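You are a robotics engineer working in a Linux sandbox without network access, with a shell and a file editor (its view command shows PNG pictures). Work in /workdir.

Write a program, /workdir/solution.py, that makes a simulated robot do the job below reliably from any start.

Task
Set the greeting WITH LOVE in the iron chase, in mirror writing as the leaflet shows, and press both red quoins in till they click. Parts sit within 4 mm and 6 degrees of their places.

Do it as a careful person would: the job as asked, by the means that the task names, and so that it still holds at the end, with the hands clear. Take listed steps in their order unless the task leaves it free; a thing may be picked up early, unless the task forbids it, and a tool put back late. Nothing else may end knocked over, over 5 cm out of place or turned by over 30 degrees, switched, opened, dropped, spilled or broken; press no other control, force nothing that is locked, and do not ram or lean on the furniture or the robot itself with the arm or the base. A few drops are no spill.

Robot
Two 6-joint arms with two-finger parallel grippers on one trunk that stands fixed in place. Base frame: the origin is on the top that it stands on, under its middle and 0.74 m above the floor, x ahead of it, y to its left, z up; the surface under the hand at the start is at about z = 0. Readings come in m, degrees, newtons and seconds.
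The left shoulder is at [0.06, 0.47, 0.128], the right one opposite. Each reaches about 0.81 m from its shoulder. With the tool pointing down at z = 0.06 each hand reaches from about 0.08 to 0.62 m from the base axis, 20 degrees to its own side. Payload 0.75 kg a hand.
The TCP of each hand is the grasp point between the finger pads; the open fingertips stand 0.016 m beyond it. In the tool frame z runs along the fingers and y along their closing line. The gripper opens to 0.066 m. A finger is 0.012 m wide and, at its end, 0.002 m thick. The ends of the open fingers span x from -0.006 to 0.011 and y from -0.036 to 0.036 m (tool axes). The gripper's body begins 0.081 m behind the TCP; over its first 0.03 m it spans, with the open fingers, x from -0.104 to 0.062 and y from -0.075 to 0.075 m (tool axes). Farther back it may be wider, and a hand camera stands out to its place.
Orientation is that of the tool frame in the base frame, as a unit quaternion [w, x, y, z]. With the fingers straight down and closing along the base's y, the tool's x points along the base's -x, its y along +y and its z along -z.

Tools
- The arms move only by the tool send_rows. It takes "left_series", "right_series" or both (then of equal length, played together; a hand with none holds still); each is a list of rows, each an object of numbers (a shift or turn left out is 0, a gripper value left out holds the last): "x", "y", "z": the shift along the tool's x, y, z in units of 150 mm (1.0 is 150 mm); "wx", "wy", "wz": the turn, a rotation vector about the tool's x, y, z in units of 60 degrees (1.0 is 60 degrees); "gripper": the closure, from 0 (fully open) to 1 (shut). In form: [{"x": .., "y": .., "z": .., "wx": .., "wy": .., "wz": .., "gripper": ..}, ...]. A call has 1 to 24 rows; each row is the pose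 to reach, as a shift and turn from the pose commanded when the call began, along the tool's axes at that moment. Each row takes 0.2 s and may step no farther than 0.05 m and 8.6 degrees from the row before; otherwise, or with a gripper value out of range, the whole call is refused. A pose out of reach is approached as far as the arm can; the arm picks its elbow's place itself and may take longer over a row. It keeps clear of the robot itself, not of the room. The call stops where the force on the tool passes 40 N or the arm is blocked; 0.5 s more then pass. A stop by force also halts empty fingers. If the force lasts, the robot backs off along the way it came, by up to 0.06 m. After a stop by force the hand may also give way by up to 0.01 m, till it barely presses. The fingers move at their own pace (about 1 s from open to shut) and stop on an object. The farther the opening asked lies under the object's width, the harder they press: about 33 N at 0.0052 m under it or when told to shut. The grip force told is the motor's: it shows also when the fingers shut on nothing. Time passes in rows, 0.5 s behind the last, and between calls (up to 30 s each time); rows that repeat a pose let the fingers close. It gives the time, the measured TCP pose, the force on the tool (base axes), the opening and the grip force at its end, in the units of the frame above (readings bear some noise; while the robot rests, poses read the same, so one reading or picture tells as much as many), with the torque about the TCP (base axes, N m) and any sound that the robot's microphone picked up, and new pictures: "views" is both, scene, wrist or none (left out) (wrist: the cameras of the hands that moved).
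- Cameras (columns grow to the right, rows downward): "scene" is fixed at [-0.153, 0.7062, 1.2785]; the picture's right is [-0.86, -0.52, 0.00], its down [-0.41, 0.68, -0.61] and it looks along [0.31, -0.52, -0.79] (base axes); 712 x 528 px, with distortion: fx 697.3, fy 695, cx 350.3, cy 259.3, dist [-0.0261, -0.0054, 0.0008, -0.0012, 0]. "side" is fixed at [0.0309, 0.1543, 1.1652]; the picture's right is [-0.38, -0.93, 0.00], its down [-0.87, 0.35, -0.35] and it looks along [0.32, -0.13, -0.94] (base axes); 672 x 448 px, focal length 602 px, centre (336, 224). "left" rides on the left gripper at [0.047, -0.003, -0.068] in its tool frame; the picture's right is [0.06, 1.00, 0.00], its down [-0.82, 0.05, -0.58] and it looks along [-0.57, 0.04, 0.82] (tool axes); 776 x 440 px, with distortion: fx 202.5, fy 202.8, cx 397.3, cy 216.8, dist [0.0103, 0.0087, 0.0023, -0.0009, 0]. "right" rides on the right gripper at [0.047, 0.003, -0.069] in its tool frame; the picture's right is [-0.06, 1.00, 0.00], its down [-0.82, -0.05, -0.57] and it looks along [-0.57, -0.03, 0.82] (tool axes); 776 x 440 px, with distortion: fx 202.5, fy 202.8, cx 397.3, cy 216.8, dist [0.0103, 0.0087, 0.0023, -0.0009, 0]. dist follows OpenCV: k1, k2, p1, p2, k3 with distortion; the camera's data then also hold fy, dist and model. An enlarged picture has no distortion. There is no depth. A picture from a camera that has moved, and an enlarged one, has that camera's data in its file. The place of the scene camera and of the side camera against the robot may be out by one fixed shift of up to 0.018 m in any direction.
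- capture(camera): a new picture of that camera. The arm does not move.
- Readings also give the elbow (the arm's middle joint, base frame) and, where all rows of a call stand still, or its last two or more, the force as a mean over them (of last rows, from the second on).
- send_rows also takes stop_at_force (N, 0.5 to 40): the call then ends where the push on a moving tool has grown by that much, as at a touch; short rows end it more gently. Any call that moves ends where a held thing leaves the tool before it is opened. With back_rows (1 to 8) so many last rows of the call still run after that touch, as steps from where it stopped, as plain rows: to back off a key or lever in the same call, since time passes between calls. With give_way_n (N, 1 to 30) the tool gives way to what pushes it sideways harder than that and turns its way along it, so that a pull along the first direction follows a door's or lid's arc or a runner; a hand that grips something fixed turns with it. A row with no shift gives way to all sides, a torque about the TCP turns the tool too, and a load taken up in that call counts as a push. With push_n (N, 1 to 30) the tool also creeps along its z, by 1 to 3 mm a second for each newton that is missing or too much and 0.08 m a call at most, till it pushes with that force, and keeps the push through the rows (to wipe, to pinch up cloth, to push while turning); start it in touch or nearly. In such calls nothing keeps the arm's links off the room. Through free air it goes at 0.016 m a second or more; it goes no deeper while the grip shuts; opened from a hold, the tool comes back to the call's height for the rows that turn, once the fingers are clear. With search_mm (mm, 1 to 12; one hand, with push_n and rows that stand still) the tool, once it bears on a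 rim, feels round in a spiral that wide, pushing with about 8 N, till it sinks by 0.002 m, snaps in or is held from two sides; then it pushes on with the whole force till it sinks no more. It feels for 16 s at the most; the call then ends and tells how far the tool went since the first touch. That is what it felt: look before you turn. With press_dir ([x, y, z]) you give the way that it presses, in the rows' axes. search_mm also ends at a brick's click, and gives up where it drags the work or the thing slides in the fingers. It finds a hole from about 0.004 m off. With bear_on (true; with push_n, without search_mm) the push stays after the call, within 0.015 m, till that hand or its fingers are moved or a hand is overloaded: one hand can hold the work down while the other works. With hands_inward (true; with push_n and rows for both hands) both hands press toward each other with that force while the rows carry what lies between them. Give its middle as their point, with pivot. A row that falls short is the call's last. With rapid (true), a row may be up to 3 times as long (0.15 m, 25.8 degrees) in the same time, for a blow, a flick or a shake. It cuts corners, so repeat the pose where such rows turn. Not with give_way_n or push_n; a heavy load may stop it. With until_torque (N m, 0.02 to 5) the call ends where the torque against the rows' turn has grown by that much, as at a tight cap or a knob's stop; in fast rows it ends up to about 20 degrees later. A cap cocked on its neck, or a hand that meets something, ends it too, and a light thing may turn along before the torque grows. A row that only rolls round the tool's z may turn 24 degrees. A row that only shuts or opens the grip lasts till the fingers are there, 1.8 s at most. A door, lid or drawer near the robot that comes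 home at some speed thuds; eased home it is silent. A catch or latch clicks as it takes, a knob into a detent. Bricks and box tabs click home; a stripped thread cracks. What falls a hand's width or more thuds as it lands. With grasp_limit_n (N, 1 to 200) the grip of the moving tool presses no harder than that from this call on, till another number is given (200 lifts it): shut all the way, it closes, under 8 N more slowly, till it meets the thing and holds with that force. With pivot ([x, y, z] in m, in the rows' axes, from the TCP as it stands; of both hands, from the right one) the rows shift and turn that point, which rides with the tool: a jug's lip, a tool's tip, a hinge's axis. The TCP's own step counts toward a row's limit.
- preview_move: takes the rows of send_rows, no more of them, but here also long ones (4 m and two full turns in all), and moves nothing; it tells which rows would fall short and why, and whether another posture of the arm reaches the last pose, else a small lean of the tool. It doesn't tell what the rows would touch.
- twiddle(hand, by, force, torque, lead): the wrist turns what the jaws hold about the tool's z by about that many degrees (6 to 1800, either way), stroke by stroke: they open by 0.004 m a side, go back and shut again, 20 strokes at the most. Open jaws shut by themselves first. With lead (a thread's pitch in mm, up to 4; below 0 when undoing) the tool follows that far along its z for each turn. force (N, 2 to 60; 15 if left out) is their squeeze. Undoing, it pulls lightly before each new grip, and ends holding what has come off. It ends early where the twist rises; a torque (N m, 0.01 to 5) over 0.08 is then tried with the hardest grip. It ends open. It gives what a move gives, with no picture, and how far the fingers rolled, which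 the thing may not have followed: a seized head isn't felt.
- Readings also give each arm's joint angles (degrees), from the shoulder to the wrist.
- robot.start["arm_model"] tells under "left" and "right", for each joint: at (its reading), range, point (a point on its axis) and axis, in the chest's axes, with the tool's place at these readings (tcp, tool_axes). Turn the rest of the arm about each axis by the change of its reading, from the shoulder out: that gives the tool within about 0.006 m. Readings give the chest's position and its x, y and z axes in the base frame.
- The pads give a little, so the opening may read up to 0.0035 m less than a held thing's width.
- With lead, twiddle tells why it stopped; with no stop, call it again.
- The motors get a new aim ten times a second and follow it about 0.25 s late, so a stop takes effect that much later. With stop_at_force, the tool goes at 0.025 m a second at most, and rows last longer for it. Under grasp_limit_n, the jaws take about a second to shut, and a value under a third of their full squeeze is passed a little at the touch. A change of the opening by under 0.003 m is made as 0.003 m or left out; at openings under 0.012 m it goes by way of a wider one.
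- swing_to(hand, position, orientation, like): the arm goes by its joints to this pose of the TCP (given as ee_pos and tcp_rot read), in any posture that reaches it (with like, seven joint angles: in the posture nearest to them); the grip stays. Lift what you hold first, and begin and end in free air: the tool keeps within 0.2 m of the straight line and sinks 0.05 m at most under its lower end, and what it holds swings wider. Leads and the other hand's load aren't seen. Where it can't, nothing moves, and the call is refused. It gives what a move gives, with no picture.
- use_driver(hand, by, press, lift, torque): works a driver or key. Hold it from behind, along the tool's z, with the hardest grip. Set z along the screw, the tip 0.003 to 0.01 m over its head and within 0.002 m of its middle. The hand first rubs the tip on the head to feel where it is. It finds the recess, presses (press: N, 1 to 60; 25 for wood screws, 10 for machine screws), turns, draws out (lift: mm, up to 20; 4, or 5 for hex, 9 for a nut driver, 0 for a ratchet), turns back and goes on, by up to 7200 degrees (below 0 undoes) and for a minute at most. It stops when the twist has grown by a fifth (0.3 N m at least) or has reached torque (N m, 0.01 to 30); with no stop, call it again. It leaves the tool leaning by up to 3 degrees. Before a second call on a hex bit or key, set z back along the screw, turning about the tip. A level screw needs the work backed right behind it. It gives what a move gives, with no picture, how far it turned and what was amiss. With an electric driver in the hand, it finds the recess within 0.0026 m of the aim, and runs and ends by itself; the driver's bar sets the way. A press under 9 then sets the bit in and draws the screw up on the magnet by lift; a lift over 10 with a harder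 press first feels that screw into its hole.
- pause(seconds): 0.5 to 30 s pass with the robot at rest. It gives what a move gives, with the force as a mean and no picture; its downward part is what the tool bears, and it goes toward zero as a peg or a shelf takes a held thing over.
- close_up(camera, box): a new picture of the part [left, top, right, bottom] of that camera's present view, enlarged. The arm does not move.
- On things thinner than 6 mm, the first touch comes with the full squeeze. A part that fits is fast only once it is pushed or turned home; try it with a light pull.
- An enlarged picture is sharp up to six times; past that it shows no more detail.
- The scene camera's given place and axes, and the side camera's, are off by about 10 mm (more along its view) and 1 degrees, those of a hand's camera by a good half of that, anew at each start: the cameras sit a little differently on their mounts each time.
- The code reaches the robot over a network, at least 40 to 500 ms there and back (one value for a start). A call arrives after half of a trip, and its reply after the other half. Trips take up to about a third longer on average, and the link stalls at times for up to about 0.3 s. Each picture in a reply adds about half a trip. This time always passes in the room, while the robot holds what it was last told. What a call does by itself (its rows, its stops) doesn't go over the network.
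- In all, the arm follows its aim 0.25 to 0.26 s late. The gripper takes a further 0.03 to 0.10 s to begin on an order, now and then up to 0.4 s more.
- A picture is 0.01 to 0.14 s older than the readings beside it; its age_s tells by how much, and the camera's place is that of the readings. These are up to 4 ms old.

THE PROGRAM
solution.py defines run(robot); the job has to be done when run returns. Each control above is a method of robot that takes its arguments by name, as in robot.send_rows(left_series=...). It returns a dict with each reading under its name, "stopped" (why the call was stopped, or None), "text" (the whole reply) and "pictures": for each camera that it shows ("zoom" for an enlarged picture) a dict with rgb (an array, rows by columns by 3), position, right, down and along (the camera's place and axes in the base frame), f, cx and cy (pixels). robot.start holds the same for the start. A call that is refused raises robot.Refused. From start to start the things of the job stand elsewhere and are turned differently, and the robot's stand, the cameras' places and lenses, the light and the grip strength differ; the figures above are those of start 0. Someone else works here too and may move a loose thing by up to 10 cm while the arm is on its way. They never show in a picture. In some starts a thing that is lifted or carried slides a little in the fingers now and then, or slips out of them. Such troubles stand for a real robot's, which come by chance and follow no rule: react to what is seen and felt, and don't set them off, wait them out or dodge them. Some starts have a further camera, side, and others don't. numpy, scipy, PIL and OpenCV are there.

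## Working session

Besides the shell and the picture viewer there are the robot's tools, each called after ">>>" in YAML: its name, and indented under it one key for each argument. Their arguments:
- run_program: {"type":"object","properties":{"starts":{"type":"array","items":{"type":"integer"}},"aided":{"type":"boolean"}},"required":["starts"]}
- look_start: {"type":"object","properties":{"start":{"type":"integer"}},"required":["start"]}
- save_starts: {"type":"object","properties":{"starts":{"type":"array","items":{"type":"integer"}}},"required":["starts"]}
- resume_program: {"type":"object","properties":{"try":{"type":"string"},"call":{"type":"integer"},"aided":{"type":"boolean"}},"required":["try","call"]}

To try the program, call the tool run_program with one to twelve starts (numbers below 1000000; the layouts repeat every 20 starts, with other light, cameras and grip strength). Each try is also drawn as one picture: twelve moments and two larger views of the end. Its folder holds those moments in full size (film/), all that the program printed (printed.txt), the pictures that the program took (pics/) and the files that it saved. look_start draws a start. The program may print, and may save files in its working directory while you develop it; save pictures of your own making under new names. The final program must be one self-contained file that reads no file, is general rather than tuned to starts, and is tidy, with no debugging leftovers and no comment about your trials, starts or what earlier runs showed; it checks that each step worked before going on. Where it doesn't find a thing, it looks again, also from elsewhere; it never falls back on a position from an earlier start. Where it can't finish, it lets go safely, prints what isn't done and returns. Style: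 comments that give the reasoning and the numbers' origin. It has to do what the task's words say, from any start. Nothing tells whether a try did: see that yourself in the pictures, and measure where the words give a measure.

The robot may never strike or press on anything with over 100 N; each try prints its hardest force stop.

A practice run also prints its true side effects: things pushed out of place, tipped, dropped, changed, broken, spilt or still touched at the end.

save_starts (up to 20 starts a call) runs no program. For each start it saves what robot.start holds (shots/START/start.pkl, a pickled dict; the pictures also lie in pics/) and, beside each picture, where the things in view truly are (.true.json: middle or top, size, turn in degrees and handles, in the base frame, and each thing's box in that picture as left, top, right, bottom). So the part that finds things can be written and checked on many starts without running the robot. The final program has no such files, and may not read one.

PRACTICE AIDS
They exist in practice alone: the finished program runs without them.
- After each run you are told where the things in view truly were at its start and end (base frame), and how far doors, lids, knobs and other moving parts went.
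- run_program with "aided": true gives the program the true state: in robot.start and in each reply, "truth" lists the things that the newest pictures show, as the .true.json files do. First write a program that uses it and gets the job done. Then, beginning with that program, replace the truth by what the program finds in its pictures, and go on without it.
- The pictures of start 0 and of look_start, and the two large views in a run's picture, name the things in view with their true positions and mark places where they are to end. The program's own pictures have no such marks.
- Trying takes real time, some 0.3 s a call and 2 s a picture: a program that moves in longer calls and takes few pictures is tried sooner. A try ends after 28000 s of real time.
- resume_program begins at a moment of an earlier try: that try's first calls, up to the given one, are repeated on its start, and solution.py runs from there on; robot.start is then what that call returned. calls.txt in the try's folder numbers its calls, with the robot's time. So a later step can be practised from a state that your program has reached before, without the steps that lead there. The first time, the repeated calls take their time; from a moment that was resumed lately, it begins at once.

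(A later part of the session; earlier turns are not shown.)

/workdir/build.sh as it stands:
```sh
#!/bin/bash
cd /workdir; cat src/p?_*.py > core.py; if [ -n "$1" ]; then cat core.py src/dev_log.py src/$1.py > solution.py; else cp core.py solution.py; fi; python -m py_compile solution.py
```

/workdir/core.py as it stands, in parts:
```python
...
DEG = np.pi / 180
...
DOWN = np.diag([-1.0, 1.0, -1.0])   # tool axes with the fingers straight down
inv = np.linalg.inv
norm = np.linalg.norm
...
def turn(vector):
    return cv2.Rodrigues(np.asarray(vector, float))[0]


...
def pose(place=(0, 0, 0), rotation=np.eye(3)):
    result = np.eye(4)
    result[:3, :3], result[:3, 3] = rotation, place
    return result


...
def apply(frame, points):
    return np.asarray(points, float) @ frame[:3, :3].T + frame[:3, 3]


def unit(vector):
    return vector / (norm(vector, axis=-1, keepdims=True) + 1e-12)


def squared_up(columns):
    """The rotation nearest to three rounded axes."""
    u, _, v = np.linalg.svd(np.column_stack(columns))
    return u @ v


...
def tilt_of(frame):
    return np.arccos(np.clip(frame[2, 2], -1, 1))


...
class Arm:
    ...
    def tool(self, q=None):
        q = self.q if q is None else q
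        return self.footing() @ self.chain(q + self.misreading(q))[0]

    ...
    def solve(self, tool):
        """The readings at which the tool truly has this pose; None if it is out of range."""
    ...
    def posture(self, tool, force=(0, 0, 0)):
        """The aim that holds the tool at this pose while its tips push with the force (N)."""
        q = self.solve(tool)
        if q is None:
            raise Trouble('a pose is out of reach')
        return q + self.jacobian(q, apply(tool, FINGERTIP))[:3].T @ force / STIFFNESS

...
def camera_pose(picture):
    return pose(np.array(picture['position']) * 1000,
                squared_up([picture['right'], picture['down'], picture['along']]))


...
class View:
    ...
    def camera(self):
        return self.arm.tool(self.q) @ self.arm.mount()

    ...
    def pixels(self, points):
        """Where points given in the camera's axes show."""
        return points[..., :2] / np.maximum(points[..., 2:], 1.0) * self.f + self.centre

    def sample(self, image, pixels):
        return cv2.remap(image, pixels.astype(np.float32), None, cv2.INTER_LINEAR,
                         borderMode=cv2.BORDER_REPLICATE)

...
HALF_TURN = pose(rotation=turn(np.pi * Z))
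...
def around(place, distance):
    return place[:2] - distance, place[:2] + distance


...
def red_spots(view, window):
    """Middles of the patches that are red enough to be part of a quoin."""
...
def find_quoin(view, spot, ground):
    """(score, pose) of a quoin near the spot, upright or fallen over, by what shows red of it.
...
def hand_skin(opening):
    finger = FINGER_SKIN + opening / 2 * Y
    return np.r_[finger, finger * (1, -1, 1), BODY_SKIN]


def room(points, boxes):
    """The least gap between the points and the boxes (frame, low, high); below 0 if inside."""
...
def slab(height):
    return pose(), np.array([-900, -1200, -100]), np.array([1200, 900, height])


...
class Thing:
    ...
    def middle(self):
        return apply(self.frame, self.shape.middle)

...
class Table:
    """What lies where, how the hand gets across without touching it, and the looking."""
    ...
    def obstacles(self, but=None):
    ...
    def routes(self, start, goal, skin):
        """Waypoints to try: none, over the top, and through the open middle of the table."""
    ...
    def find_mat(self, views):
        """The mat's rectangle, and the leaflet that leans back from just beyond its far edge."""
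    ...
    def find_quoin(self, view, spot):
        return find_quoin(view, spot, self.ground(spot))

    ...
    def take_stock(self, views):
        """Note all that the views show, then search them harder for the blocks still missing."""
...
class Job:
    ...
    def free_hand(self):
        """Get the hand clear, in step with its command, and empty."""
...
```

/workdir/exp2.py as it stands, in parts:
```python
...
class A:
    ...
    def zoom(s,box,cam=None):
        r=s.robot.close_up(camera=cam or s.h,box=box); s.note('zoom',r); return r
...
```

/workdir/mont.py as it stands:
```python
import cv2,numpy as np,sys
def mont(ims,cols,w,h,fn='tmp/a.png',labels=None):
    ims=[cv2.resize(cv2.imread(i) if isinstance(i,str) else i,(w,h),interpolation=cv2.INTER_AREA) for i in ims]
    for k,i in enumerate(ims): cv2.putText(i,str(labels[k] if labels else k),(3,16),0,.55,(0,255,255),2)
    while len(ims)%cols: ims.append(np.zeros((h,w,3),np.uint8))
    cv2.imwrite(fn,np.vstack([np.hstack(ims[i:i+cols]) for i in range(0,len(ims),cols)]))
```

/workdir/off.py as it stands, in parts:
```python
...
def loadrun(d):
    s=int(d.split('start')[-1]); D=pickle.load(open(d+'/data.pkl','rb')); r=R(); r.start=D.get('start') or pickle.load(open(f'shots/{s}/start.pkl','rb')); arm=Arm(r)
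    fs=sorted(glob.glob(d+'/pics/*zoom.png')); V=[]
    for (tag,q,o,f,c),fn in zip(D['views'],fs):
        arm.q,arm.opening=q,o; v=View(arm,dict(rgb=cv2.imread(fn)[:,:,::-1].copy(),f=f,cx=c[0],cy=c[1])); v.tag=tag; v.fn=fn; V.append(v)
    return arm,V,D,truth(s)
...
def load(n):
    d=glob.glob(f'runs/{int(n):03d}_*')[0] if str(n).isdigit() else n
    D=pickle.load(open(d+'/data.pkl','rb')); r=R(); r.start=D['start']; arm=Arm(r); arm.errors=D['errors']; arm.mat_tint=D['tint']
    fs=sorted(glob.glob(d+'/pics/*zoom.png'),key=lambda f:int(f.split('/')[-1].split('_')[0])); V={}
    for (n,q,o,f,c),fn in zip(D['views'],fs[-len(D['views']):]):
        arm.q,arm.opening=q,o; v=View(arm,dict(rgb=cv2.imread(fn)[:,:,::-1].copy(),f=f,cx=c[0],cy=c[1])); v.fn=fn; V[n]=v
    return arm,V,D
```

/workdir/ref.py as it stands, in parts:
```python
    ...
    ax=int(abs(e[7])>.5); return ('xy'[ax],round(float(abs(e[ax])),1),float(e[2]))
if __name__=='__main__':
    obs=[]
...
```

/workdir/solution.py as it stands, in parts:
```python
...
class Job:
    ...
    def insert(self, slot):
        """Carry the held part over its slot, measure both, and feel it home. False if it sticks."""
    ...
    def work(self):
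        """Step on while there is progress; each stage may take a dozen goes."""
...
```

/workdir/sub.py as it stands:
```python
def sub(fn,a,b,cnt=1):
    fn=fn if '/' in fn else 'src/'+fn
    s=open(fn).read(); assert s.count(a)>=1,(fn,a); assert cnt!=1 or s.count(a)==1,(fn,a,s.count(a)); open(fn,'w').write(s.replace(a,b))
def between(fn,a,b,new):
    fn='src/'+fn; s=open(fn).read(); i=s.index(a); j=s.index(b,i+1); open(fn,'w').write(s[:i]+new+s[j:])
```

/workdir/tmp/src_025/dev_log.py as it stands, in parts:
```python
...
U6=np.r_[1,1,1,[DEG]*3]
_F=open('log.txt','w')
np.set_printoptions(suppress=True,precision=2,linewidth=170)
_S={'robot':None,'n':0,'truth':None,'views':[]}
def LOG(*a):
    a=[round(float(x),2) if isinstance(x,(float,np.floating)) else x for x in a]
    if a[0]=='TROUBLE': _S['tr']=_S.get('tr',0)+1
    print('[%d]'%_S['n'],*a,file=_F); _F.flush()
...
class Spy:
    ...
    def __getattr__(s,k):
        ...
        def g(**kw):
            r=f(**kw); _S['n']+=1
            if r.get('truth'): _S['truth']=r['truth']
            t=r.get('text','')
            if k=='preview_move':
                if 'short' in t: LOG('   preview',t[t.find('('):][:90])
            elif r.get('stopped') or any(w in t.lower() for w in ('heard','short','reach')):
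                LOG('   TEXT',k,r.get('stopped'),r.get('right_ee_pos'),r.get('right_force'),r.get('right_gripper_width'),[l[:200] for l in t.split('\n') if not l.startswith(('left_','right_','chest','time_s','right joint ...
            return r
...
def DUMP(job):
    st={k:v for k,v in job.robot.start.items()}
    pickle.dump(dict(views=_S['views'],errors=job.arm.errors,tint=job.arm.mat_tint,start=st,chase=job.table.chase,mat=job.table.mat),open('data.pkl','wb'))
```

View /workdir/runs/026_start9/film.png

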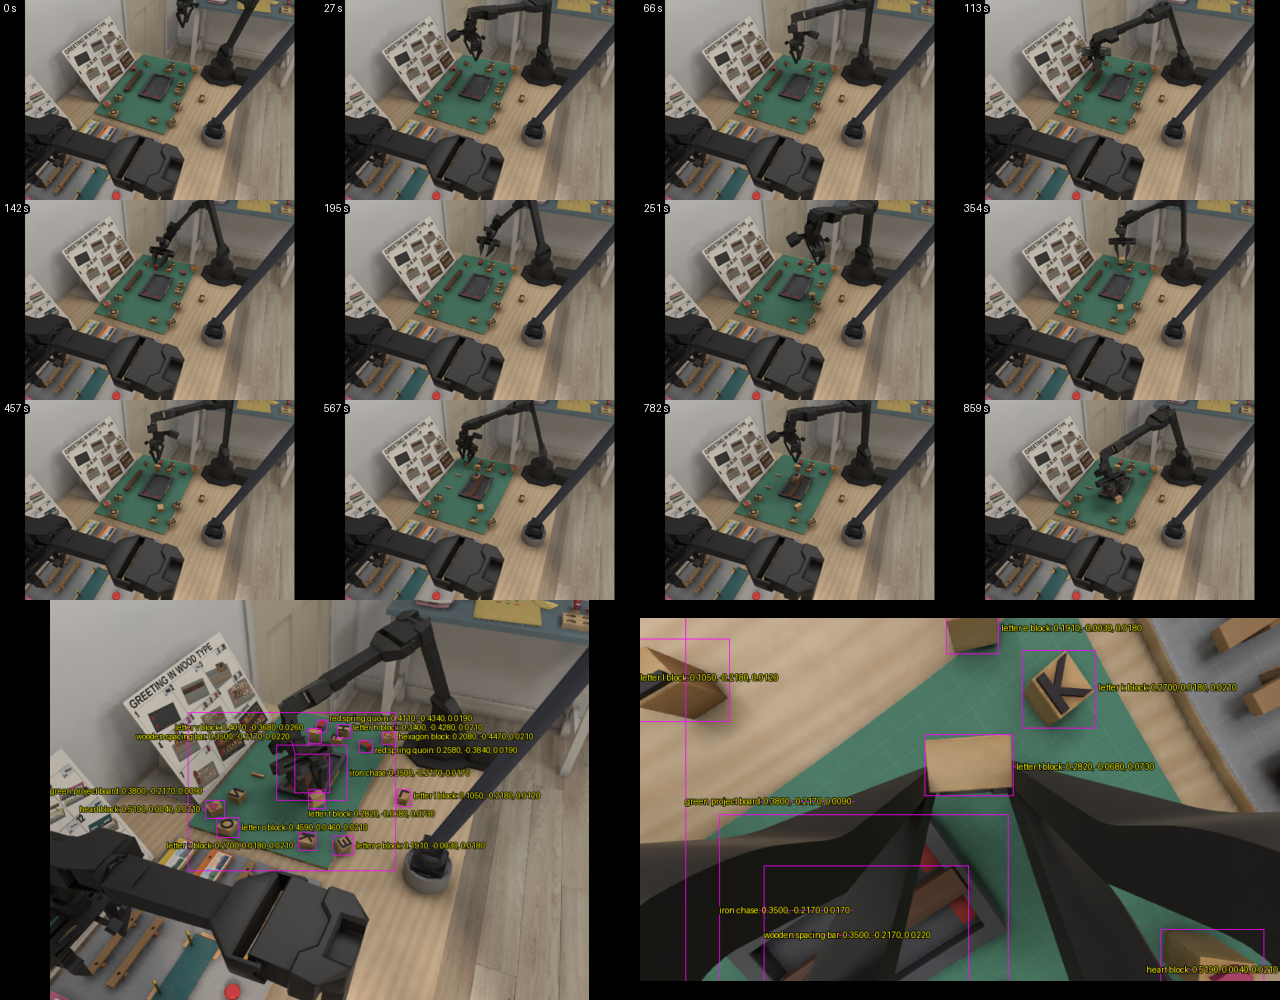

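```bash
cd /workdir && sed -n 770,782p runs/026_start9/calls.txt | tr '\n' ';'; grep -E "^\[77[0-9]" runs/026_start9/log.txt | cut -c1-200; grep -v -E "preview|tour|press |seated|\] (down|chase|slid|in|gripped) " runs/026_start2/log.txt | awk '/fresh job/{f=1} f' | grep -E -B2 "TROUBLE|TEXT" | cut -c1-190 | head -70
```

```text
770 834.8 s send_rows;771 834.9 s close_up;772 835.4 s preview_move;773 837.2 s send_rows;774 839.1 s send_rows;775 840.8 s send_rows;776 840.9 s preview_move;777 843.1 s send_rows;778 843.3 s preview_move;779 845.0 s send_rows;780 845.2 s preview_move;781 846.8 s send_rows;782 847.0 s preview_move;[771] take T [0. 1. 0.] 60 [ 0.   0.  11.5] 48.0 0.88 [ 1.5  -0.27  0.41  0.71 -1.33  0.64]
[772]    truth in chase [-148.  -67.   15.] yaw 97.0 tilt 90 mine [-147.97  -67.16   14.51] 77 88 chase [0.35, -0.217, 0.017] -90.0
[774] down [-0.06  0.89 -0.59] [1.3, 1.7, -0.2]
[775] gripped 33.0 34.0 [ 0.48 -0.93 -0.35 -0.2   0.02 -0.04]
[778] TROUBLE no free way
[667] take T [-1.  0.  0.] 150 [ 0.   0.  11.5] 43.0 1.0 [-0.21 -0.46  0.53  0.77  0.09 -0.07]
[668]    truth in chase [ -64. -108.   12.] yaw 0.0 tilt 180 mine [ -63.79 -107.84   11.76] 180 180 chase [0.35, -0.217, 0.017] -90.0
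[682] TROUBLE a pose is out of reach
--
[737] take T [-1.  0.  0.] 150 [ 0.   0.  11.5] 43.0 1.0 [-0.46 -0.37  0.77  1.01  0.02 -0.07]
[738]    truth in chase [ -63. -108.   12.] yaw 0.0 tilt 180 mine [ -62.78 -108.02   12.89] 180 180 chase [0.35, -0.217, 0.017] -90.0
[757] TROUBLE a pose is out of reach
--
[866] take T [1. 0. 0.] 45 [ 0.   0.  11.5] 43.0 0.81 [  0.97  -9.62  -4.41 -12.69   0.85  -7.96]
[870] take T [1. 0. 0.] 45 [ 0.   0.  11.5] 43.0 0.8 [  3.07  -6.33  -0.07 -17.49  -6.28  -6.3 ]
[871] TROUBLE it is no longer as it was seen
--
[1411]    truth in chase [-77.  28.  53.] yaw 0.0 tilt 170 mine [-77.66  27.72  53.3 ] 0 10 chase [0.35, -0.217, 0.017] -90.0
[1423]    truth in chase [-74.  28.  17.] yaw 0.0 tilt 180 mine [-74.04  28.4   17.63] 0 0 chase [0.35, -0.217, 0.017] -90.0
[1439]    TEXT send_rows stopped in row 15 (right hand): the force on the tool passed its limit at 42 N (the readings are from after the stop); the commanded pose is now the measured one [0.
[1439] TROUBLE the arm stopped: stopped in row 15 (right hand): the force on the tool passed its limit at 42 N (the readings are from after the stop); the commanded pose is now the measured 
[1461]    TEXT send_rows stopped in row 15 (right hand): the force on the tool passed its limit at 42 N (the readings are from after the stop); the commanded pose is now the measured one [0.
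[1461] TROUBLE the arm stopped: stopped in row 15 (right hand): the force on the tool passed its limit at 42 N (the readings are from after the stop); the commanded pose is now the measured 
[1519]    TEXT send_rows stopped in row 16 (right hand): the force on the tool passed its limit at 41 N (the readings are from after the stop); the commanded pose is now the measured one [0.
[1519] TROUBLE the arm stopped: stopped in row 16 (right hand): the force on the tool passed its limit at 41 N (the readings are from after the stop); the commanded pose is now the measured 
[1543]    TEXT send_rows stopped in row 16 (right hand): the force on the tool passed its limit at 41 N (the readings are from after the stop); the commanded pose is now the measured one [0.
[1543] TROUBLE the arm stopped: stopped in row 16 (right hand): the force on the tool passed its limit at 41 N (the readings are from after the stop); the commanded pose is now the measured 
[1568]    TEXT send_rows stopped in row 14 (right hand): the force on the tool passed its limit at 40 N (the readings are from after the stop); the commanded pose is now the measured one [0.
[1568] TROUBLE the arm stopped: stopped in row 14 (right hand): the force on the tool passed its limit at 40 N (the readings are from after the stop); the commanded pose is now the measured 
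[1628]    TEXT send_rows stopped in row 15 (right hand): the force on the tool passed its limit at 43 N (the readings are from after the stop); the commanded pose is now the measured one [0.
[1628] TROUBLE the arm stopped: stopped in row 15 (right hand): the force on the tool passed its limit at 43 N (the readings are from after the stop); the commanded pose is now the measured 
[1652]    TEXT send_rows stopped in row 15 (right hand): the force on the tool passed its limit at 42 N (the readings are from after the stop); the commanded pose is now the measured one [0.
[1652] TROUBLE the arm stopped: stopped in row 15 (right hand): the force on the tool passed its limit at 42 N (the readings are from after the stop); the commanded pose is now the measured 
[1677]    TEXT send_rows stopped in row 15 (right hand): the force on the tool passed its limit at 44 N (the readings are from after the stop); the commanded pose is now the measured one [0.
[1677] TROUBLE the arm stopped: stopped in row 15 (right hand): the force on the tool passed its limit at 44 N (the readings are from after the stop); the commanded pose is now the measured 
[1737]    TEXT send_rows stopped in row 17 (right hand): the force on the tool passed its limit at 41 N (the readings are from after the stop); the commanded pose is now the measured one [0.
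[1737] TROUBLE the arm stopped: stopped in row 17 (right hand): the force on the tool passed its limit at 41 N (the readings are from after the stop); the commanded pose is now the measured 
[1761]    TEXT send_rows stopped in row 13 (right hand): the force on the tool passed its limit at 40 N (the readings are from after the stop); the commanded pose is now the measured one [0.
[1761] TROUBLE the arm stopped: stopped in row 13 (right hand): the force on the tool passed its limit at 40 N (the readings are from after the stop); the commanded pose is now the measured 
[1785]    TEXT send_rows stopped in row 15 (right hand): the force on the tool passed its limit at 40 N (the readings are from after the stop); the commanded pose is now the measured one [0.
[1785] TROUBLE the arm stopped: stopped in row 15 (right hand): the force on the tool passed its limit at 40 N (the readings are from after the stop); the commanded pose is now the measured 
[1845]    TEXT send_rows stopped in row 16 (right hand): the force on the tool passed its limit at 41 N (the readings are from after the stop); the commanded pose is now the measured one [0.
[1845] TROUBLE the arm stopped: stopped in row 16 (right hand): the force on the tool passed its limit at 41 N (the readings are from after the stop); the commanded pose is now the measured 
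```

```bash
cd /workdir && cat > t26.py <<'E'
from off import *
arm,V,D=load('runs/026_start9')
K=sorted(V); T=Table(arm); T.chase=D['chase']; W=[V[k] for k in K if k>356][:7]; T.find_mat(W); T.take_stock(W)
arm.q=V[771].q; tool=pose(48*Z)@arm.tool()@pose(45*Z); arm.q=arm.solve(tool); print(arm.q/DEG, arm.limits.T/DEG, tool)
skin=hand_skin(66); boxes=T.obstacles()+[slab(40)]
goal=pose((280,-100,85),turn(1.0*Z)@DOWN)
for sp in (0,90,180,270):
  goal=pose((280,-100,85),turn(sp*DEG*Z)@DOWN); print('goal',arm.solve(goal)/DEG)
  for route in list(T.routes(tool,goal,skin))[:5]:
    P=[q for q in map(arm.solve,route) if q is not None]+[arm.posture(goal)]
    path=arm.path(P); print(len(route),len(P)-1,len(path),round(min(room(apply(arm.tool(q),skin),boxes) for q in path)))
E
python t26.py; grep -E "quoin|photo" runs/026_start2/log.txt | head -12 | cut -c1-140;  grep -A1 -E "held" runs/026_start2/log.txt | tail -2 | cut -c1-140
```

```text
[48.02 28.71 82.38 27.01 80.16 69.83] [[-175. -104.    2. -175. -105. -175.]
 [ 175.   70.  178.  175.  126.  175.]] [[ -0.76   0.48  -0.43 294.92]
 [  0.42   0.87   0.23 -69.16]
 [  0.49  -0.    -0.87  82.82]
 [  0.     0.     0.     1.  ]]
goal [59.57 18.31 93.66 -2.27 70.28 60.67]
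0 0 8 27
2 2 10 27
4 4 15 28
2 2 13 28
2 2 10 28
goal [ 59.57  18.31  93.66  -2.25  70.27 -29.33]
0 0 21 21
2 2 23 21
4 4 28 22
2 2 26 22
2 2 23 28
goal [  59.57   18.31   93.64   -2.25   70.31 -119.33]
0 0 35 18
2 2 37 18
4 4 42 18
2 2 40 18
2 2 37 28
goal [ 59.57  18.31  93.64  -2.27  70.32 150.67]
0 0 13 22
2 2 15 22
4 4 20 22
2 2 18 22
2 2 15 28
[69] explored [('H', 0.91), ('T', 0.96), ('O', 0.97), ('E', 0.97), ('K', 0.97), ('heart', 0.96), ('I', 0.93), ('W', 0.96), ('N', 0.95), ('ba
[77] inspect quoin [ 526.79 -477.48   18.22] True 0.98 0
[132] toppled quoin 1
[186] toppled quoin 0
[187] photo
[299] photo
[358] photo
[428] explored [('H', 0.96), ('O', 0.97), ('K', 0.97), ('E', 0.97), ('heart', 0.96), ('I', 0.94), ('W', 0.96), ('N', 0.95), ('bar', 0.91), (
[1392] inspect quoin [ 363.7  -455.94   19.58] True 0.98 0
[1396] take quoin [0. 1. 0.] 0 [ 0.   0.  14.5] 47.0 0.98 [ 0.61  0.06 -1.19 -0.03  0.28  0.02]
[1423] seated quoin 1.0 [-0.5  -1.19  1.13  0.1   0.23  0.31]
[1501] seated quoin 1.0 [-0.25 -0.33  1.2   0.08  0.22  0.4 ]
[1411] held 0.75 [-0.18 -0.08 -1.43  0.06 -0.62  0.03]
[1411]    truth in chase [-77.  28.  53.] yaw 0.0 tilt 170 mine [-77.66  27.72  53.3 ] 0 10 chase [0.35, -0.217, 0.017] -90.0
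```

```bash
cd /workdir && python - <<'E'
from sub import *
sub('dev_log.py',"            r=f(**kw); _S['n']+=1\n","""            try: r=f(**kw)
            except s.Refused as e:
                _S['rec'].append((k,str(e))); LOG('   REFUSED',k,str(e)[:200]); raise
            _S['n']+=1
            _S['rec'].append((k,{a:({c:{p:q for p,q in pic.items() if p!='rgb'} for c,pic in b.items()} if a=='pictures' else b) for a,b in r.items()}))
""")
sub('dev_log.py',"'views':[]}","'views':[],'rec':[]}")
sub('dev_log.py',"dict(views=_S['views'],","dict(rec=_S['rec'],views=_S['views'],")
sub('dev_log.py',"_F=open('log.txt','w')","import os\n_F=open(os.environ.get('LOGF','log.txt'),'w')")
sub('dev_log.py',"r.get('stopped'),r.get('right_ee_pos')","(r.get('stopped') or '')[:70],r.get('right_ee_pos')")
E
cat > replay.py <<'E'
"""replay a recorded run offline with its own solution.py; stops at a call with a breakpoint-like exception"""
import os,sys,glob,pickle,cv2,types
os.environ['LOGF']='tmp/replay_log.txt'
class Stop(BaseException): pass
class Fake:
    class Refused(Exception): pass
    def __init__(s,d,stop):
        D=pickle.load(open(d+'/data.pkl','rb')); s.start=D['start']; s.rec=D['rec']; s.i=s.n=0; s.stop=stop
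        fs=sorted(glob.glob(d+'/pics/*zoom.png'),key=lambda f:int(f.split('/')[-1].split('_')[0])); s.fs=fs[-len(D['views']):]
    def __getattr__(s,k):
        def g(**kw):
            if s.n>=s.stop: raise Stop
            name,r=s.rec[s.i]; s.i+=1; assert name==k,(s.n,name,k)
            if isinstance(r,str): raise s.Refused(r)
            s.n+=1
            if k=='close_up': r['pictures']['zoom']['rgb']=cv2.imread(s.fs.pop(0))[:,:,::-1].copy()
            return r
        return g
def replay(d,stop):
    m=types.ModuleType('sol'); exec(compile(open(d+'/solution.py').read(),d+'/solution.py','exec'),m.__dict__); m.DUMP=lambda job:0
    try: m.run(Fake(d,stop))
    except Stop:
        tb=sys.exc_info()[2]; fr={}
        while tb: fr[tb.tb_frame.f_code.co_name]=dict(tb.tb_frame.f_locals); tb=tb.tb_next
        return m,fr
E
cat > src/dev_r.py <<'E'
def run(robot):
    job=Job(Spy(robot)); job.park_left=lambda:0
    try:
        job.work(); print('DONE', _S['n'], 'troubles', _S.get('tr',0), [s.shape.name for s in job.amiss])
    except Exception: LOG(traceback.format_exc()); print(traceback.format_exc()[-100:])
    DUMP(job)
E
python - <<'E'
import sys; sys.path.insert(0,'/workdir')
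from off import *
a,V,D=load('runs/026_start2'); b,W,E=load('runs/026_start9')
mont([V[187].fn,V[1392].fn,V[1396].fn,V[1411].fn,V[1423].fn,W[181].fn,V[77].fn,V[max(k for k in V if k<112)].fn,W[693].fn],3,600,340,labels=['187 inv','1392 inv','1396 inv','1411 inv','1423 inv','181 inv','77 upright','','T 693'])
E
```

```text
(no output)
```

View /workdir/tmp/a.png

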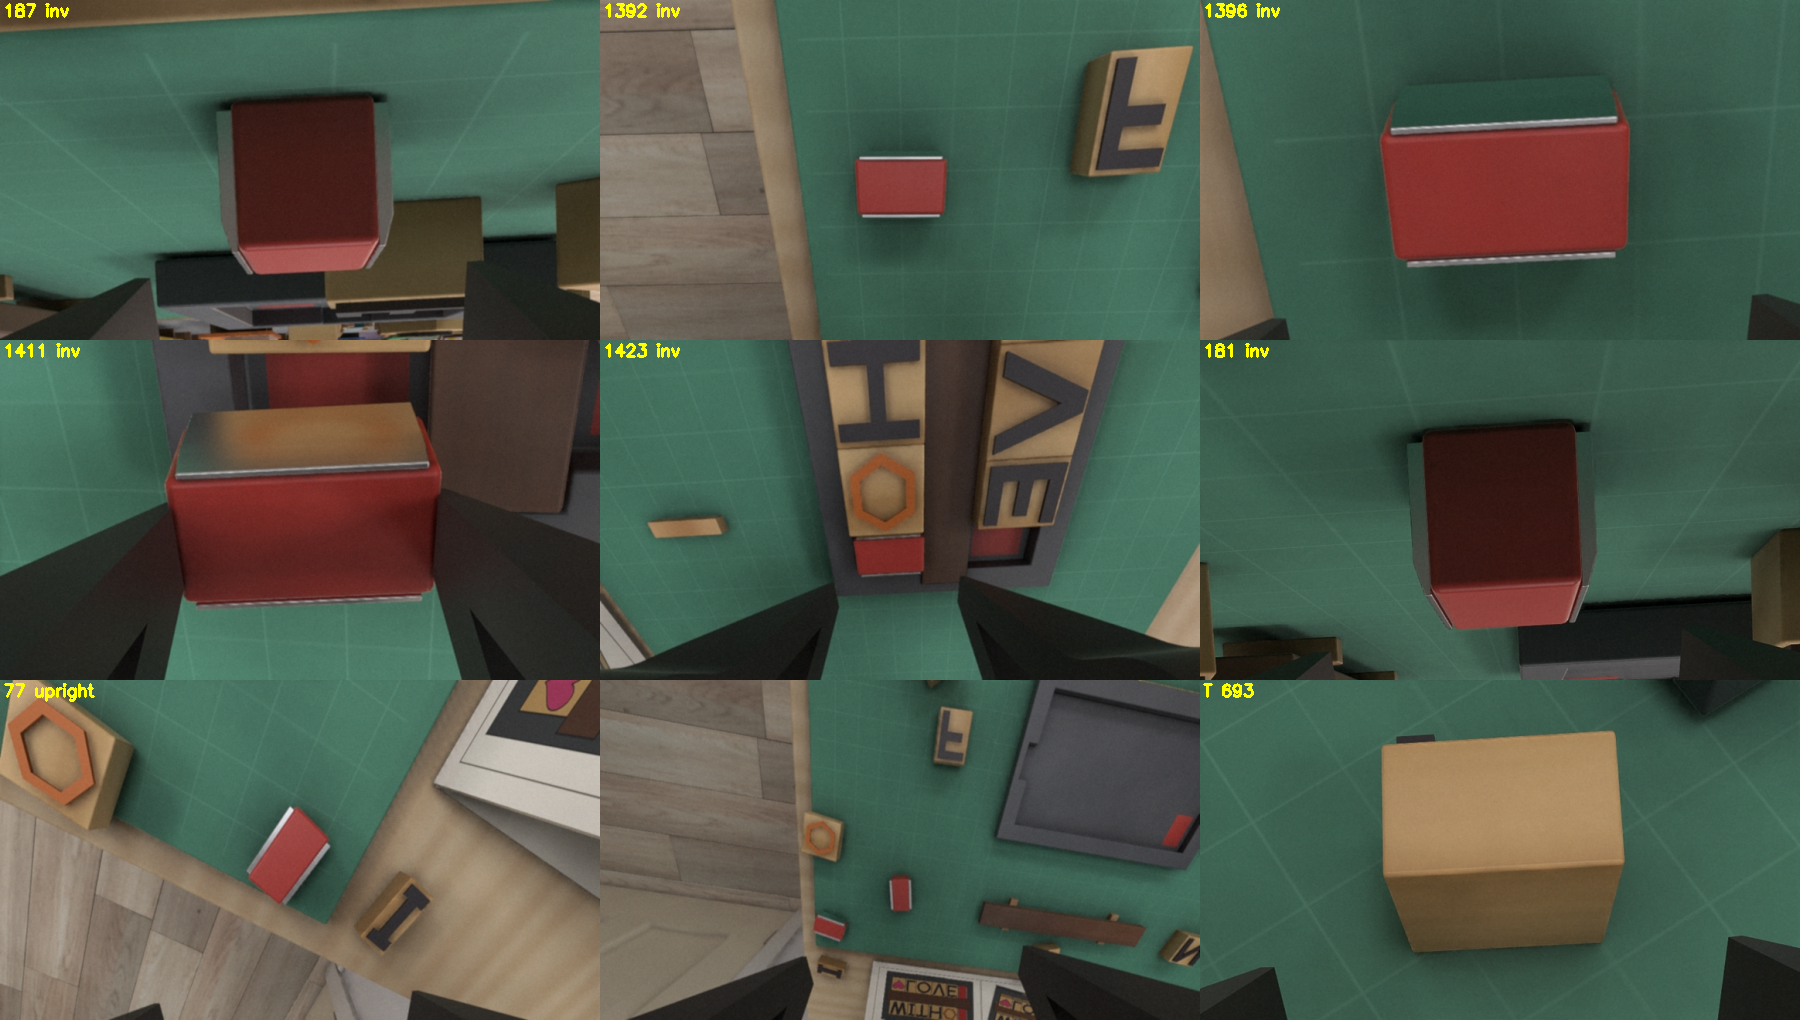

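```bash
cd /workdir && cat > t27.py <<'E'
from off import *
import re
xs=np.arange(-14,14.01,.1)
def prof(v,f):
    pts=np.stack(np.meshgrid(xs,np.linspace(-12,12,25),18.),-1)[:,:,0]
    return v.sample(v.rgb,v.pixels(apply(inv(v.camera())@f,pts))).astype(np.float32).mean(0)
def findq(v):
    T=[]
    c=v.camera(); 
    for s in red_spots(v,around(c[:3,3],200)):
        p=v.pixels(apply(inv(c),s)); T.append((norm(p-(388,220)),s))
    return find_quoin(v,min(T,key=lambda e:e[0])[1],9)
rows=[]
if __name__=='__main__':
  for d in sorted(glob.glob('runs/02[456]_*')):
    L=open(d+'/log.txt').read().split('\n'); arm,V,D=load(d)
    ns=[int(l[1:l.index(']')]) for l in L if 'take quoin' in l]
    if d.endswith('026_start2'): ns+=[1392,77]
    for n in ns:
        v=V[n]; sc,f=findq(v)
        if tilt_of(f)>.5: continue
        if apply(inv(f),v.camera()[:3,3])[0]<0: f=f@HALF_TURN
        p=prof(v,f); im=np.repeat(cv2.resize(p[None],None,fx=3,fy=1),22,0)[:,:,::-1].astype(np.uint8).copy()
        cv2.putText(im,'%s %d'%(d[5:],n),(330,16),0,.5,(255,255,255),1); rows.append(im)
  im=np.concatenate(rows)
  for x in (-11,-10,-9,9,10,11): im[::4,int((x+14)*30)]=(0,255,255)
  cv2.imwrite('tmp/a.png',im)
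E
python t27.py
```

```text
(no output)
```

View /workdir/tmp/a.png

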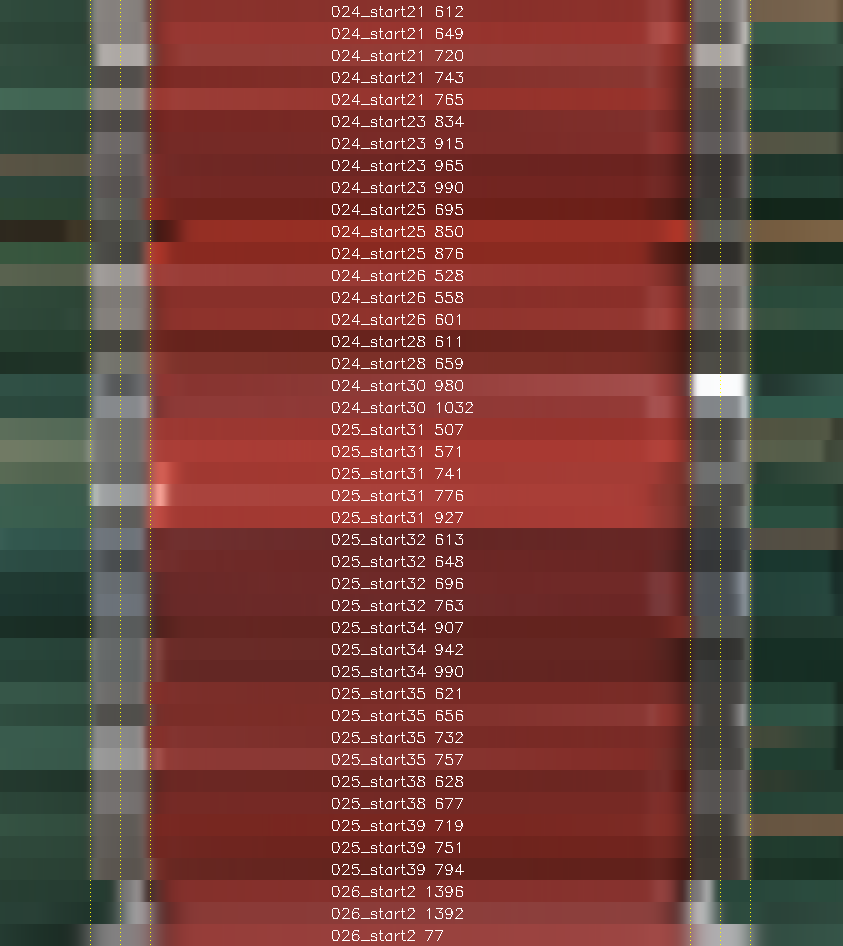

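```bash
cd /workdir && ./build.sh dev_r && cat > t28.py <<'E'
from t27 import *
def ev(v,f):
    p=np.log(prof(v,f)+4); at=lambda x:p[np.abs(xs-x)<.21].mean(0)
    di=sum(norm(at(s*9.45)-at(s*10.45)) for s in(-1,1)); do=sum(norm(at(s*10.45)-at(s*11.6)) for s in(-1,1)); return di,do
for key in ('take quoin','inspect quoin'):
  R=[]
  for d in sorted(glob.glob('runs/02[3456]_*')):
    L=open(d+'/log.txt').read().split('\n'); arm,V,D=load(d)
    for n in [int(l[1:l.index(']')]) for l in L if key in l]:
        v=V[n]; sc,f=findq(v)
        if tilt_of(f)>.5: continue
        di,do=ev(v,f); R.append((di/do,di,do,int(d[5:8]),int(d.split('start')[1]),n,unit(v.camera()[:3,3]-f[:3,3])[2]))
  R=np.array(R); print(key,len(R)); print(R[np.argsort(-R[:,0])[:5]])
E
python t28.py
```

```text
take quoin 47
[[  26.88    3.22    0.12   26.      2.   1396.      0.96]
 [   0.89    0.44    0.49   25.     31.    571.      0.97]
 [   0.51    0.5     0.98   25.     39.    719.      0.96]
 [   0.47    0.28    0.61   25.     31.    507.      0.97]
 [   0.43    0.6     1.42   25.     35.    656.      0.96]]Traceback (most recent call last):
  File "/workdir/t28.py", line 10, in <module>
    v=V[n]; sc,f=findq(v)
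                 ~~~~~^^^
  File "/workdir/t27.py", line 12, in findq
    return find_quoin(v,min(T,key=lambda e:e[0])[1],9)
                        ~~~^^^^^^^^^^^^^^^^^^^^^
ValueError: min() iterable argument is empty
```

>>> resume_program:
  try: "026_start9"
  call: 356
  aided: true

```text
start 9: the program crashed; ended at 365 s after 0 calls; force stops 0; side effects: none; picture: runs/027_start9/film.png
truly, at the start (base frame, m): iron chase middle [0.35, -0.217, 0.017], turned -90.0 degrees; wooden spacing bar middle [0.485, -0.217, 0.023], turned -90.0 degrees; letter o block middle [0.459, 0.046, 0.021], turned -3.0 degrees; letter t block middle [0.23, -0.218, 0.021], turned 97.0 degrees; heart block middle [0.519, 0.004, 0.021], turned -34.0 degrees; letter w block middle [0.202, -0.115, 0.021], turned -13.0 degrees; letter e block middle [0.192, -0.003, 0.018], turned 145.0 degrees; letter v block middle [0.23, -0.271, 0.021], turned 96.0 degrees; letter h block middle [0.34, -0.428, 0.021], turned 100.0 degrees; letter l block middle [0.105, -0.218, 0.012], turned -2.0 degrees; hexagon block middle [0.208, -0.447, 0.021], turned 21.0 degrees; letter i block middle [0.486, -0.39, 0.021], turned -114.0 degrees; red spring quoin middle [0.258, -0.384, 0.019], turned 64.0 degrees; red spring quoin middle [0.539, -0.319, 0.019], turned -141.0 degrees; brown spacer strip middle [0.455, 0.387, 0.021], turned -90.0 degrees; teal back cover middle [0.35, 0.387, 0.037], turned -90.0 degrees
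truly, at the end (base frame, m): iron chase middle [0.35, -0.217, 0.017], turned -90.0 degrees; wooden spacing bar middle [0.485, -0.217, 0.023], turned -90.0 degrees; letter o block middle [0.459, 0.046, 0.021], turned -3.0 degrees; letter t block middle [0.269, -0.067, 0.021], turned 29.0 degrees; heart block middle [0.519, 0.004, 0.021], turned -34.0 degrees; letter w block middle [0.202, -0.115, 0.021], turned -13.0 degrees; letter e block middle [0.192, -0.003, 0.018], turned 146.0 degrees; letter v block middle [0.407, -0.368, 0.026], turned -1.0 degrees; letter h block middle [0.34, -0.428, 0.021], turned 100.0 degrees; letter l block middle [0.105, -0.218, 0.012], turned -2.0 degrees; hexagon block middle [0.208, -0.447, 0.021], turned 21.0 degrees; letter i block middle [0.486, -0.39, 0.021], turned -114.0 degrees; red spring quoin middle [0.258, -0.384, 0.019], turned 64.0 degrees; red spring quoin middle [0.411, -0.433, 0.019], turned 180.0 degrees; letter f block middle [0.344, -0.377, 0.021], turned -88.0 degrees; brown spacer strip middle [0.455, 0.387, 0.021], turned -90.0 degrees
Traceback (most recent call last):
  File "solution.py", line 2046, in run
    job=Job(Spy(robot)); job.park_left=lambda:0
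  File "solution.py", line 1596, in __init__
    self.robot, self.arm = robot, Arm(robot)
                                  ~~~^^^^^^^
  File "solution.py", line 128, in __init__
    self.told_mount = inv(tool) @ camera_pose(start['pictures']['right'])
                                              ~~~~~~~~~~~~~~~~~^^^^^^^^^
KeyError: 'right'
```

```bash
cd /workdir && cat > src/dev_r.py <<'E'
def run(robot):
    st=robot.start
    if 'right' not in st.get('pictures',{}):
        r=robot.capture(camera='right'); p=r['pictures']['right']; w,x,y,z=st['right_tcp_rot']; m=st['arm_model']['right']
        now=pose(np.array(st['right_ee_pos'])*1000,Rotation.from_quat([x,y,z,w]).as_matrix())
        c=pose(np.array(m['tcp'])*1000+np.array(st['chest position'])*1000,squared_up(m['tool_axes']))@inv(now)@camera_pose(p)
        st['pictures']={'right':dict(p,position=c[:3,3]/1000,right=c[:3,0],down=c[:3,1],along=c[:3,2])}
    job=Job(Spy(robot)); job.park_left=lambda:0
    try:
        job.work(); print('DONE', _S['n'], 'troubles', _S.get('tr',0), [s.shape.name for s in job.amiss])
    except Exception: LOG(traceback.format_exc()); print(traceback.format_exc()[-100:])
    DUMP(job)
E
./build.sh dev_r; sed -i 's/v=V\[n\]; sc,f=findq(v)/v=V[n]\n        try: sc,f=findq(v)\n        except ValueError: continue/' t28.py; python t28.py | tail -6
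```

```text
inspect quoin 51
[[   6.99    3.43    0.49   26.      2.   1392.      1.  ]
 [   0.61    0.75    1.23   23.      4.    600.      1.  ]
 [   0.19    0.19    1.01   24.     25.    741.      1.  ]
 [   0.14    0.25    1.87   25.     31.    537.      1.  ]
 [   0.13    0.26    2.     25.     31.    472.      1.  ]]
```

>>> resume_program:
  try: "026_start9"
  call: 356
  aided: true

```text
start 9: the program ran to its end; ended at 778 s after 372 calls; force stops 0; side effects: type t is still touched; picture: runs/028_start9/film.png
truly, at the start (base frame, m): iron chase middle [0.35, -0.217, 0.017], turned -90.0 degrees; wooden spacing bar middle [0.485, -0.217, 0.023], turned -90.0 degrees; letter o block middle [0.459, 0.046, 0.021], turned -3.0 degrees; letter t block middle [0.23, -0.218, 0.021], turned 97.0 degrees; heart block middle [0.519, 0.004, 0.021], turned -34.0 degrees; letter w block middle [0.202, -0.115, 0.021], turned -13.0 degrees; letter e block middle [0.192, -0.003, 0.018], turned 145.0 degrees; letter v block middle [0.23, -0.271, 0.021], turned 96.0 degrees; letter h block middle [0.34, -0.428, 0.021], turned 100.0 degrees; letter l block middle [0.105, -0.218, 0.012], turned -2.0 degrees; hexagon block middle [0.208, -0.447, 0.021], turned 21.0 degrees; letter i block middle [0.486, -0.39, 0.021], turned -114.0 degrees; red spring quoin middle [0.258, -0.384, 0.019], turned 64.0 degrees; red spring quoin middle [0.539, -0.319, 0.019], turned -141.0 degrees; brown spacer strip middle [0.455, 0.387, 0.021], turned -90.0 degrees; teal back cover middle [0.35, 0.387, 0.037], turned -90.0 degrees
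truly, at the end (base frame, m): iron chase middle [0.35, -0.217, 0.017], turned -90.0 degrees; wooden spacing bar middle [0.35, -0.217, 0.022], turned -90.0 degrees; letter o block middle [0.459, 0.046, 0.021], turned -3.0 degrees; letter t block middle [0.281, -0.066, 0.072], turned 158.0 degrees; heart block middle [0.519, 0.004, 0.021], turned -34.0 degrees; letter w block middle [0.379, -0.284, 0.028], turned -90.0 degrees; letter e block middle [0.191, -0.003, 0.018], turned 146.0 degrees; letter v block middle [0.407, -0.368, 0.026], turned -1.0 degrees; letter h block middle [0.34, -0.428, 0.021], turned 100.0 degrees; letter l block middle [0.105, -0.218, 0.012], turned -2.0 degrees; hexagon block middle [0.208, -0.447, 0.021], turned 21.0 degrees; letter i block middle [0.379, -0.256, 0.028], turned 90.0 degrees; red spring quoin middle [0.258, -0.384, 0.019], turned 64.0 degrees; red spring quoin middle [0.411, -0.434, 0.019], turned 180.0 degrees; letter k block middle [0.27, 0.018, 0.021], turned -85.0 degrees; green project board middle [0.38, -0.217, 0.009], turned -90.0 degrees
le "solution.py", line 1992, in work
    raise Trouble('no headway')
<run_path>.Trouble: no headway
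```

```bash
cd /workdir && grep -E "TROUBLE|take T|inspect T" runs/028_start9/log.txt | head -12 | cut -c1-150; N=$(grep "no free way" runs/028_start9/log.txt | head -1 | sed 's/\[\([0-9]*\).*/\1/'); cat > t29.py <<E
from replay import *
import numpy as np
m,fr=replay('runs/028_start9',$N)
globals().update({k:v for k,v in m.__dict__.items() if not k.startswith('__')})
job=fr['work']['self']; T=job.table; arm=job.arm
print(arm.q/DEG,arm.tool())
for t in T.things: print(t.shape.name,t.middle(),round(t.score,2),round(tilt_of(t.frame)/DEG),t is T.held)
pickle.dump((arm.q,T.hold),open('tmp/st.pkl','wb'))
E
time python t29.py
```

```text
[199] inspect T [275.82 -62.8   20.11] True 0.5 179
[233] take T [-1.  0.  0.] 150 [ 0.   0.  11.5] 43.0 0.48 [ 0.12 -3.55  0.01 -6.82 -3.4   0.4 ]
[233] TROUBLE it is no longer as it was seen
[241] inspect T [275.41 -62.97  20.93] False 0.5 179
[245] inspect T [358.6  -32.52  19.86] True 0.5 179
[279] take T [-0. -1.  0.] 135 [ 0.   0.  11.5] 48.0 0.99 [ 1.31 -0.49 -0.98  0.08  0.7  -0.23]
[307] inspect T [287.4  -62.95  23.67] True 0.85 90
[340] take T [0. 1. 0.] 60 [ 0.   0.  11.5] 48.0 0.87 [ 1.   -0.2   0.24  0.58 -0.5   0.52]
[353] TROUBLE no free way
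[355] TROUBLE no free way
[357] TROUBLE no free way
[359] TROUBLE no free way
[47.87 28.43 82.99 27.49 78.87 70.  ] [[ -0.76   0.5   -0.42 297.23]
 [  0.43   0.87   0.25 -67.16]
 [  0.49   0.01  -0.87  82.49]
 [  0.     0.     0.     1.  ]]
O [465.24  52.6   19.03] 0.98 0 False
heart [526.35  11.14  18.74] 0.99 1 False
bar [ 357.06 -212.89   23.3 ] 0.96 0 False
N [497.25 -51.74  21.97] 0.96 3 False
F [ 352.64 -371.55   18.82] 0.98 0 False
W [ 387.46 -279.84   27.44] 0.97 1 False
I [ 386.5  -250.87   28.19] 0.98 1 False
hexagon [ 217.38 -443.97   21.64] 0.96 1 False
H [ 351.33 -423.46   20.71] 0.98 1 False
quoin [ 420.98 -429.23   18.68] 0.94 0 False
quoin [ 268.18 -380.19   18.68] 0.96 0 False
L [ 111.93 -214.69   10.69] 0.98 0 False
E [196.44  -0.25  18.77] 0.9 19 False
K [274.12  23.88  20.36] 0.82 0 False
T [287.17 -63.09  23.02] 0.85 89 True
real	0m55.029s
user	1m26.657s
sys	0m0.418s
```

```bash
cd /workdir && cat >> t29.py <<'E'
import traceback
orig=T.travel
def tv(goal,opening=None):
    skin=np.r_[hand_skin(66),apply(T.hold,T.held.shape.corners)]; boxes=T.obstacles()+[slab(40)]
    print('goal',goal,arm.solve(goal)/DEG,[room(apply(e,skin),boxes) for e in (arm.tool(),goal)])
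    for route in list(T.routes(arm.tool(),goal,skin)):
        P=[q for q in map(arm.solve,route) if q is not None]+[arm.posture(goal)]
        path=arm.path(P); r=[room(apply(arm.tool(q),skin),boxes) for q in path]; k=np.argmin(r)
        print(len(route),len(P)-1,len(path),k,round(min(r)),np.argmin([room(apply(arm.tool(path[k]),skin),[b]) for b in boxes]),arm.tool(path[k])[:3,3])
    raise SystemExit
T.travel=tv; T.permits=lambda *a,**k:True; arm.set_opening=lambda o:0
job.free_hand()
E
sed -i '/^for t in T.things/d; /^print(arm.q/d' t29.py; python t29.py
```

```text
goal [[  -0.5     0.      0.87  239.86]
 [   0.      1.      0.   -112.  ]
 [  -0.87    0.     -0.5    79.73]
 [   0.      0.      0.      1.  ]] [ 89.25  18.33 118.55 -70.82  70.71 132.82] [np.float64(15.492573676701838), np.float64(15.0)]
0 0 19 16 -8 5 [ 245.19 -106.12   79.69]
2 2 21 17 -8 5 [ 245.2  -106.12   80.86]
4 4 26 20 -8 5 [ 232.32 -131.26   81.02]
2 2 24 19 -8 5 [ 232.32 -131.26   81.02]
2 2 21 17 -8 5 [ 245.33 -106.19  107.9 ]
4 4 26 20 -8 5 [ 232.51 -131.39  108.05]
2 2 25 19 -8 5 [ 232.51 -131.39  108.05]
2 2 25 19 -7 5 [ 245.59 -106.31  162.98]
4 4 29 21 -5 5 [ 233.04 -131.67  163.14]
2 2 26 19 -5 5 [ 233.04 -131.67  163.14]
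2 2 31 22 -6 5 [ 245.94 -106.43  243.1 ]
4 4 35 24 -4 5 [ 233.57 -131.91  243.24]
2 2 31 21 -4 5 [ 233.57 -131.91  243.24]
```

```bash
cd /workdir && python - <<'E'
from off import *
ims=[]
for cam in ('scene','side'):
    im=cv2.imread(f'start0/pics/000_{cam}.png'); st=pickle.load(open('shots/0/start.pkl','rb'))['pictures'][cam]; im=st['rgb'][:,:,::-1].copy()
    C=inv(camera_pose(st)); t=np.linspace(0,2*np.pi,40)
    for z,r in ((0,55),(40,55),(100,25),(200,25),(300,25),(400,25)):
        p=apply(C,np.c_[r*np.cos(t),r*np.sin(t),t*0+z]); px=p[:,:2]/p[:,2:]*st['f']+(st['cx'],st['cy'])
        cv2.polylines(im,[np.int32(px)],True,(0,255,255),1)
    cv2.imwrite(f'tmp/c{cam}.png',im); ims.append(f'tmp/c{cam}.png')
mont(ims,2,712,500)
E
```

```text
(no output)
```

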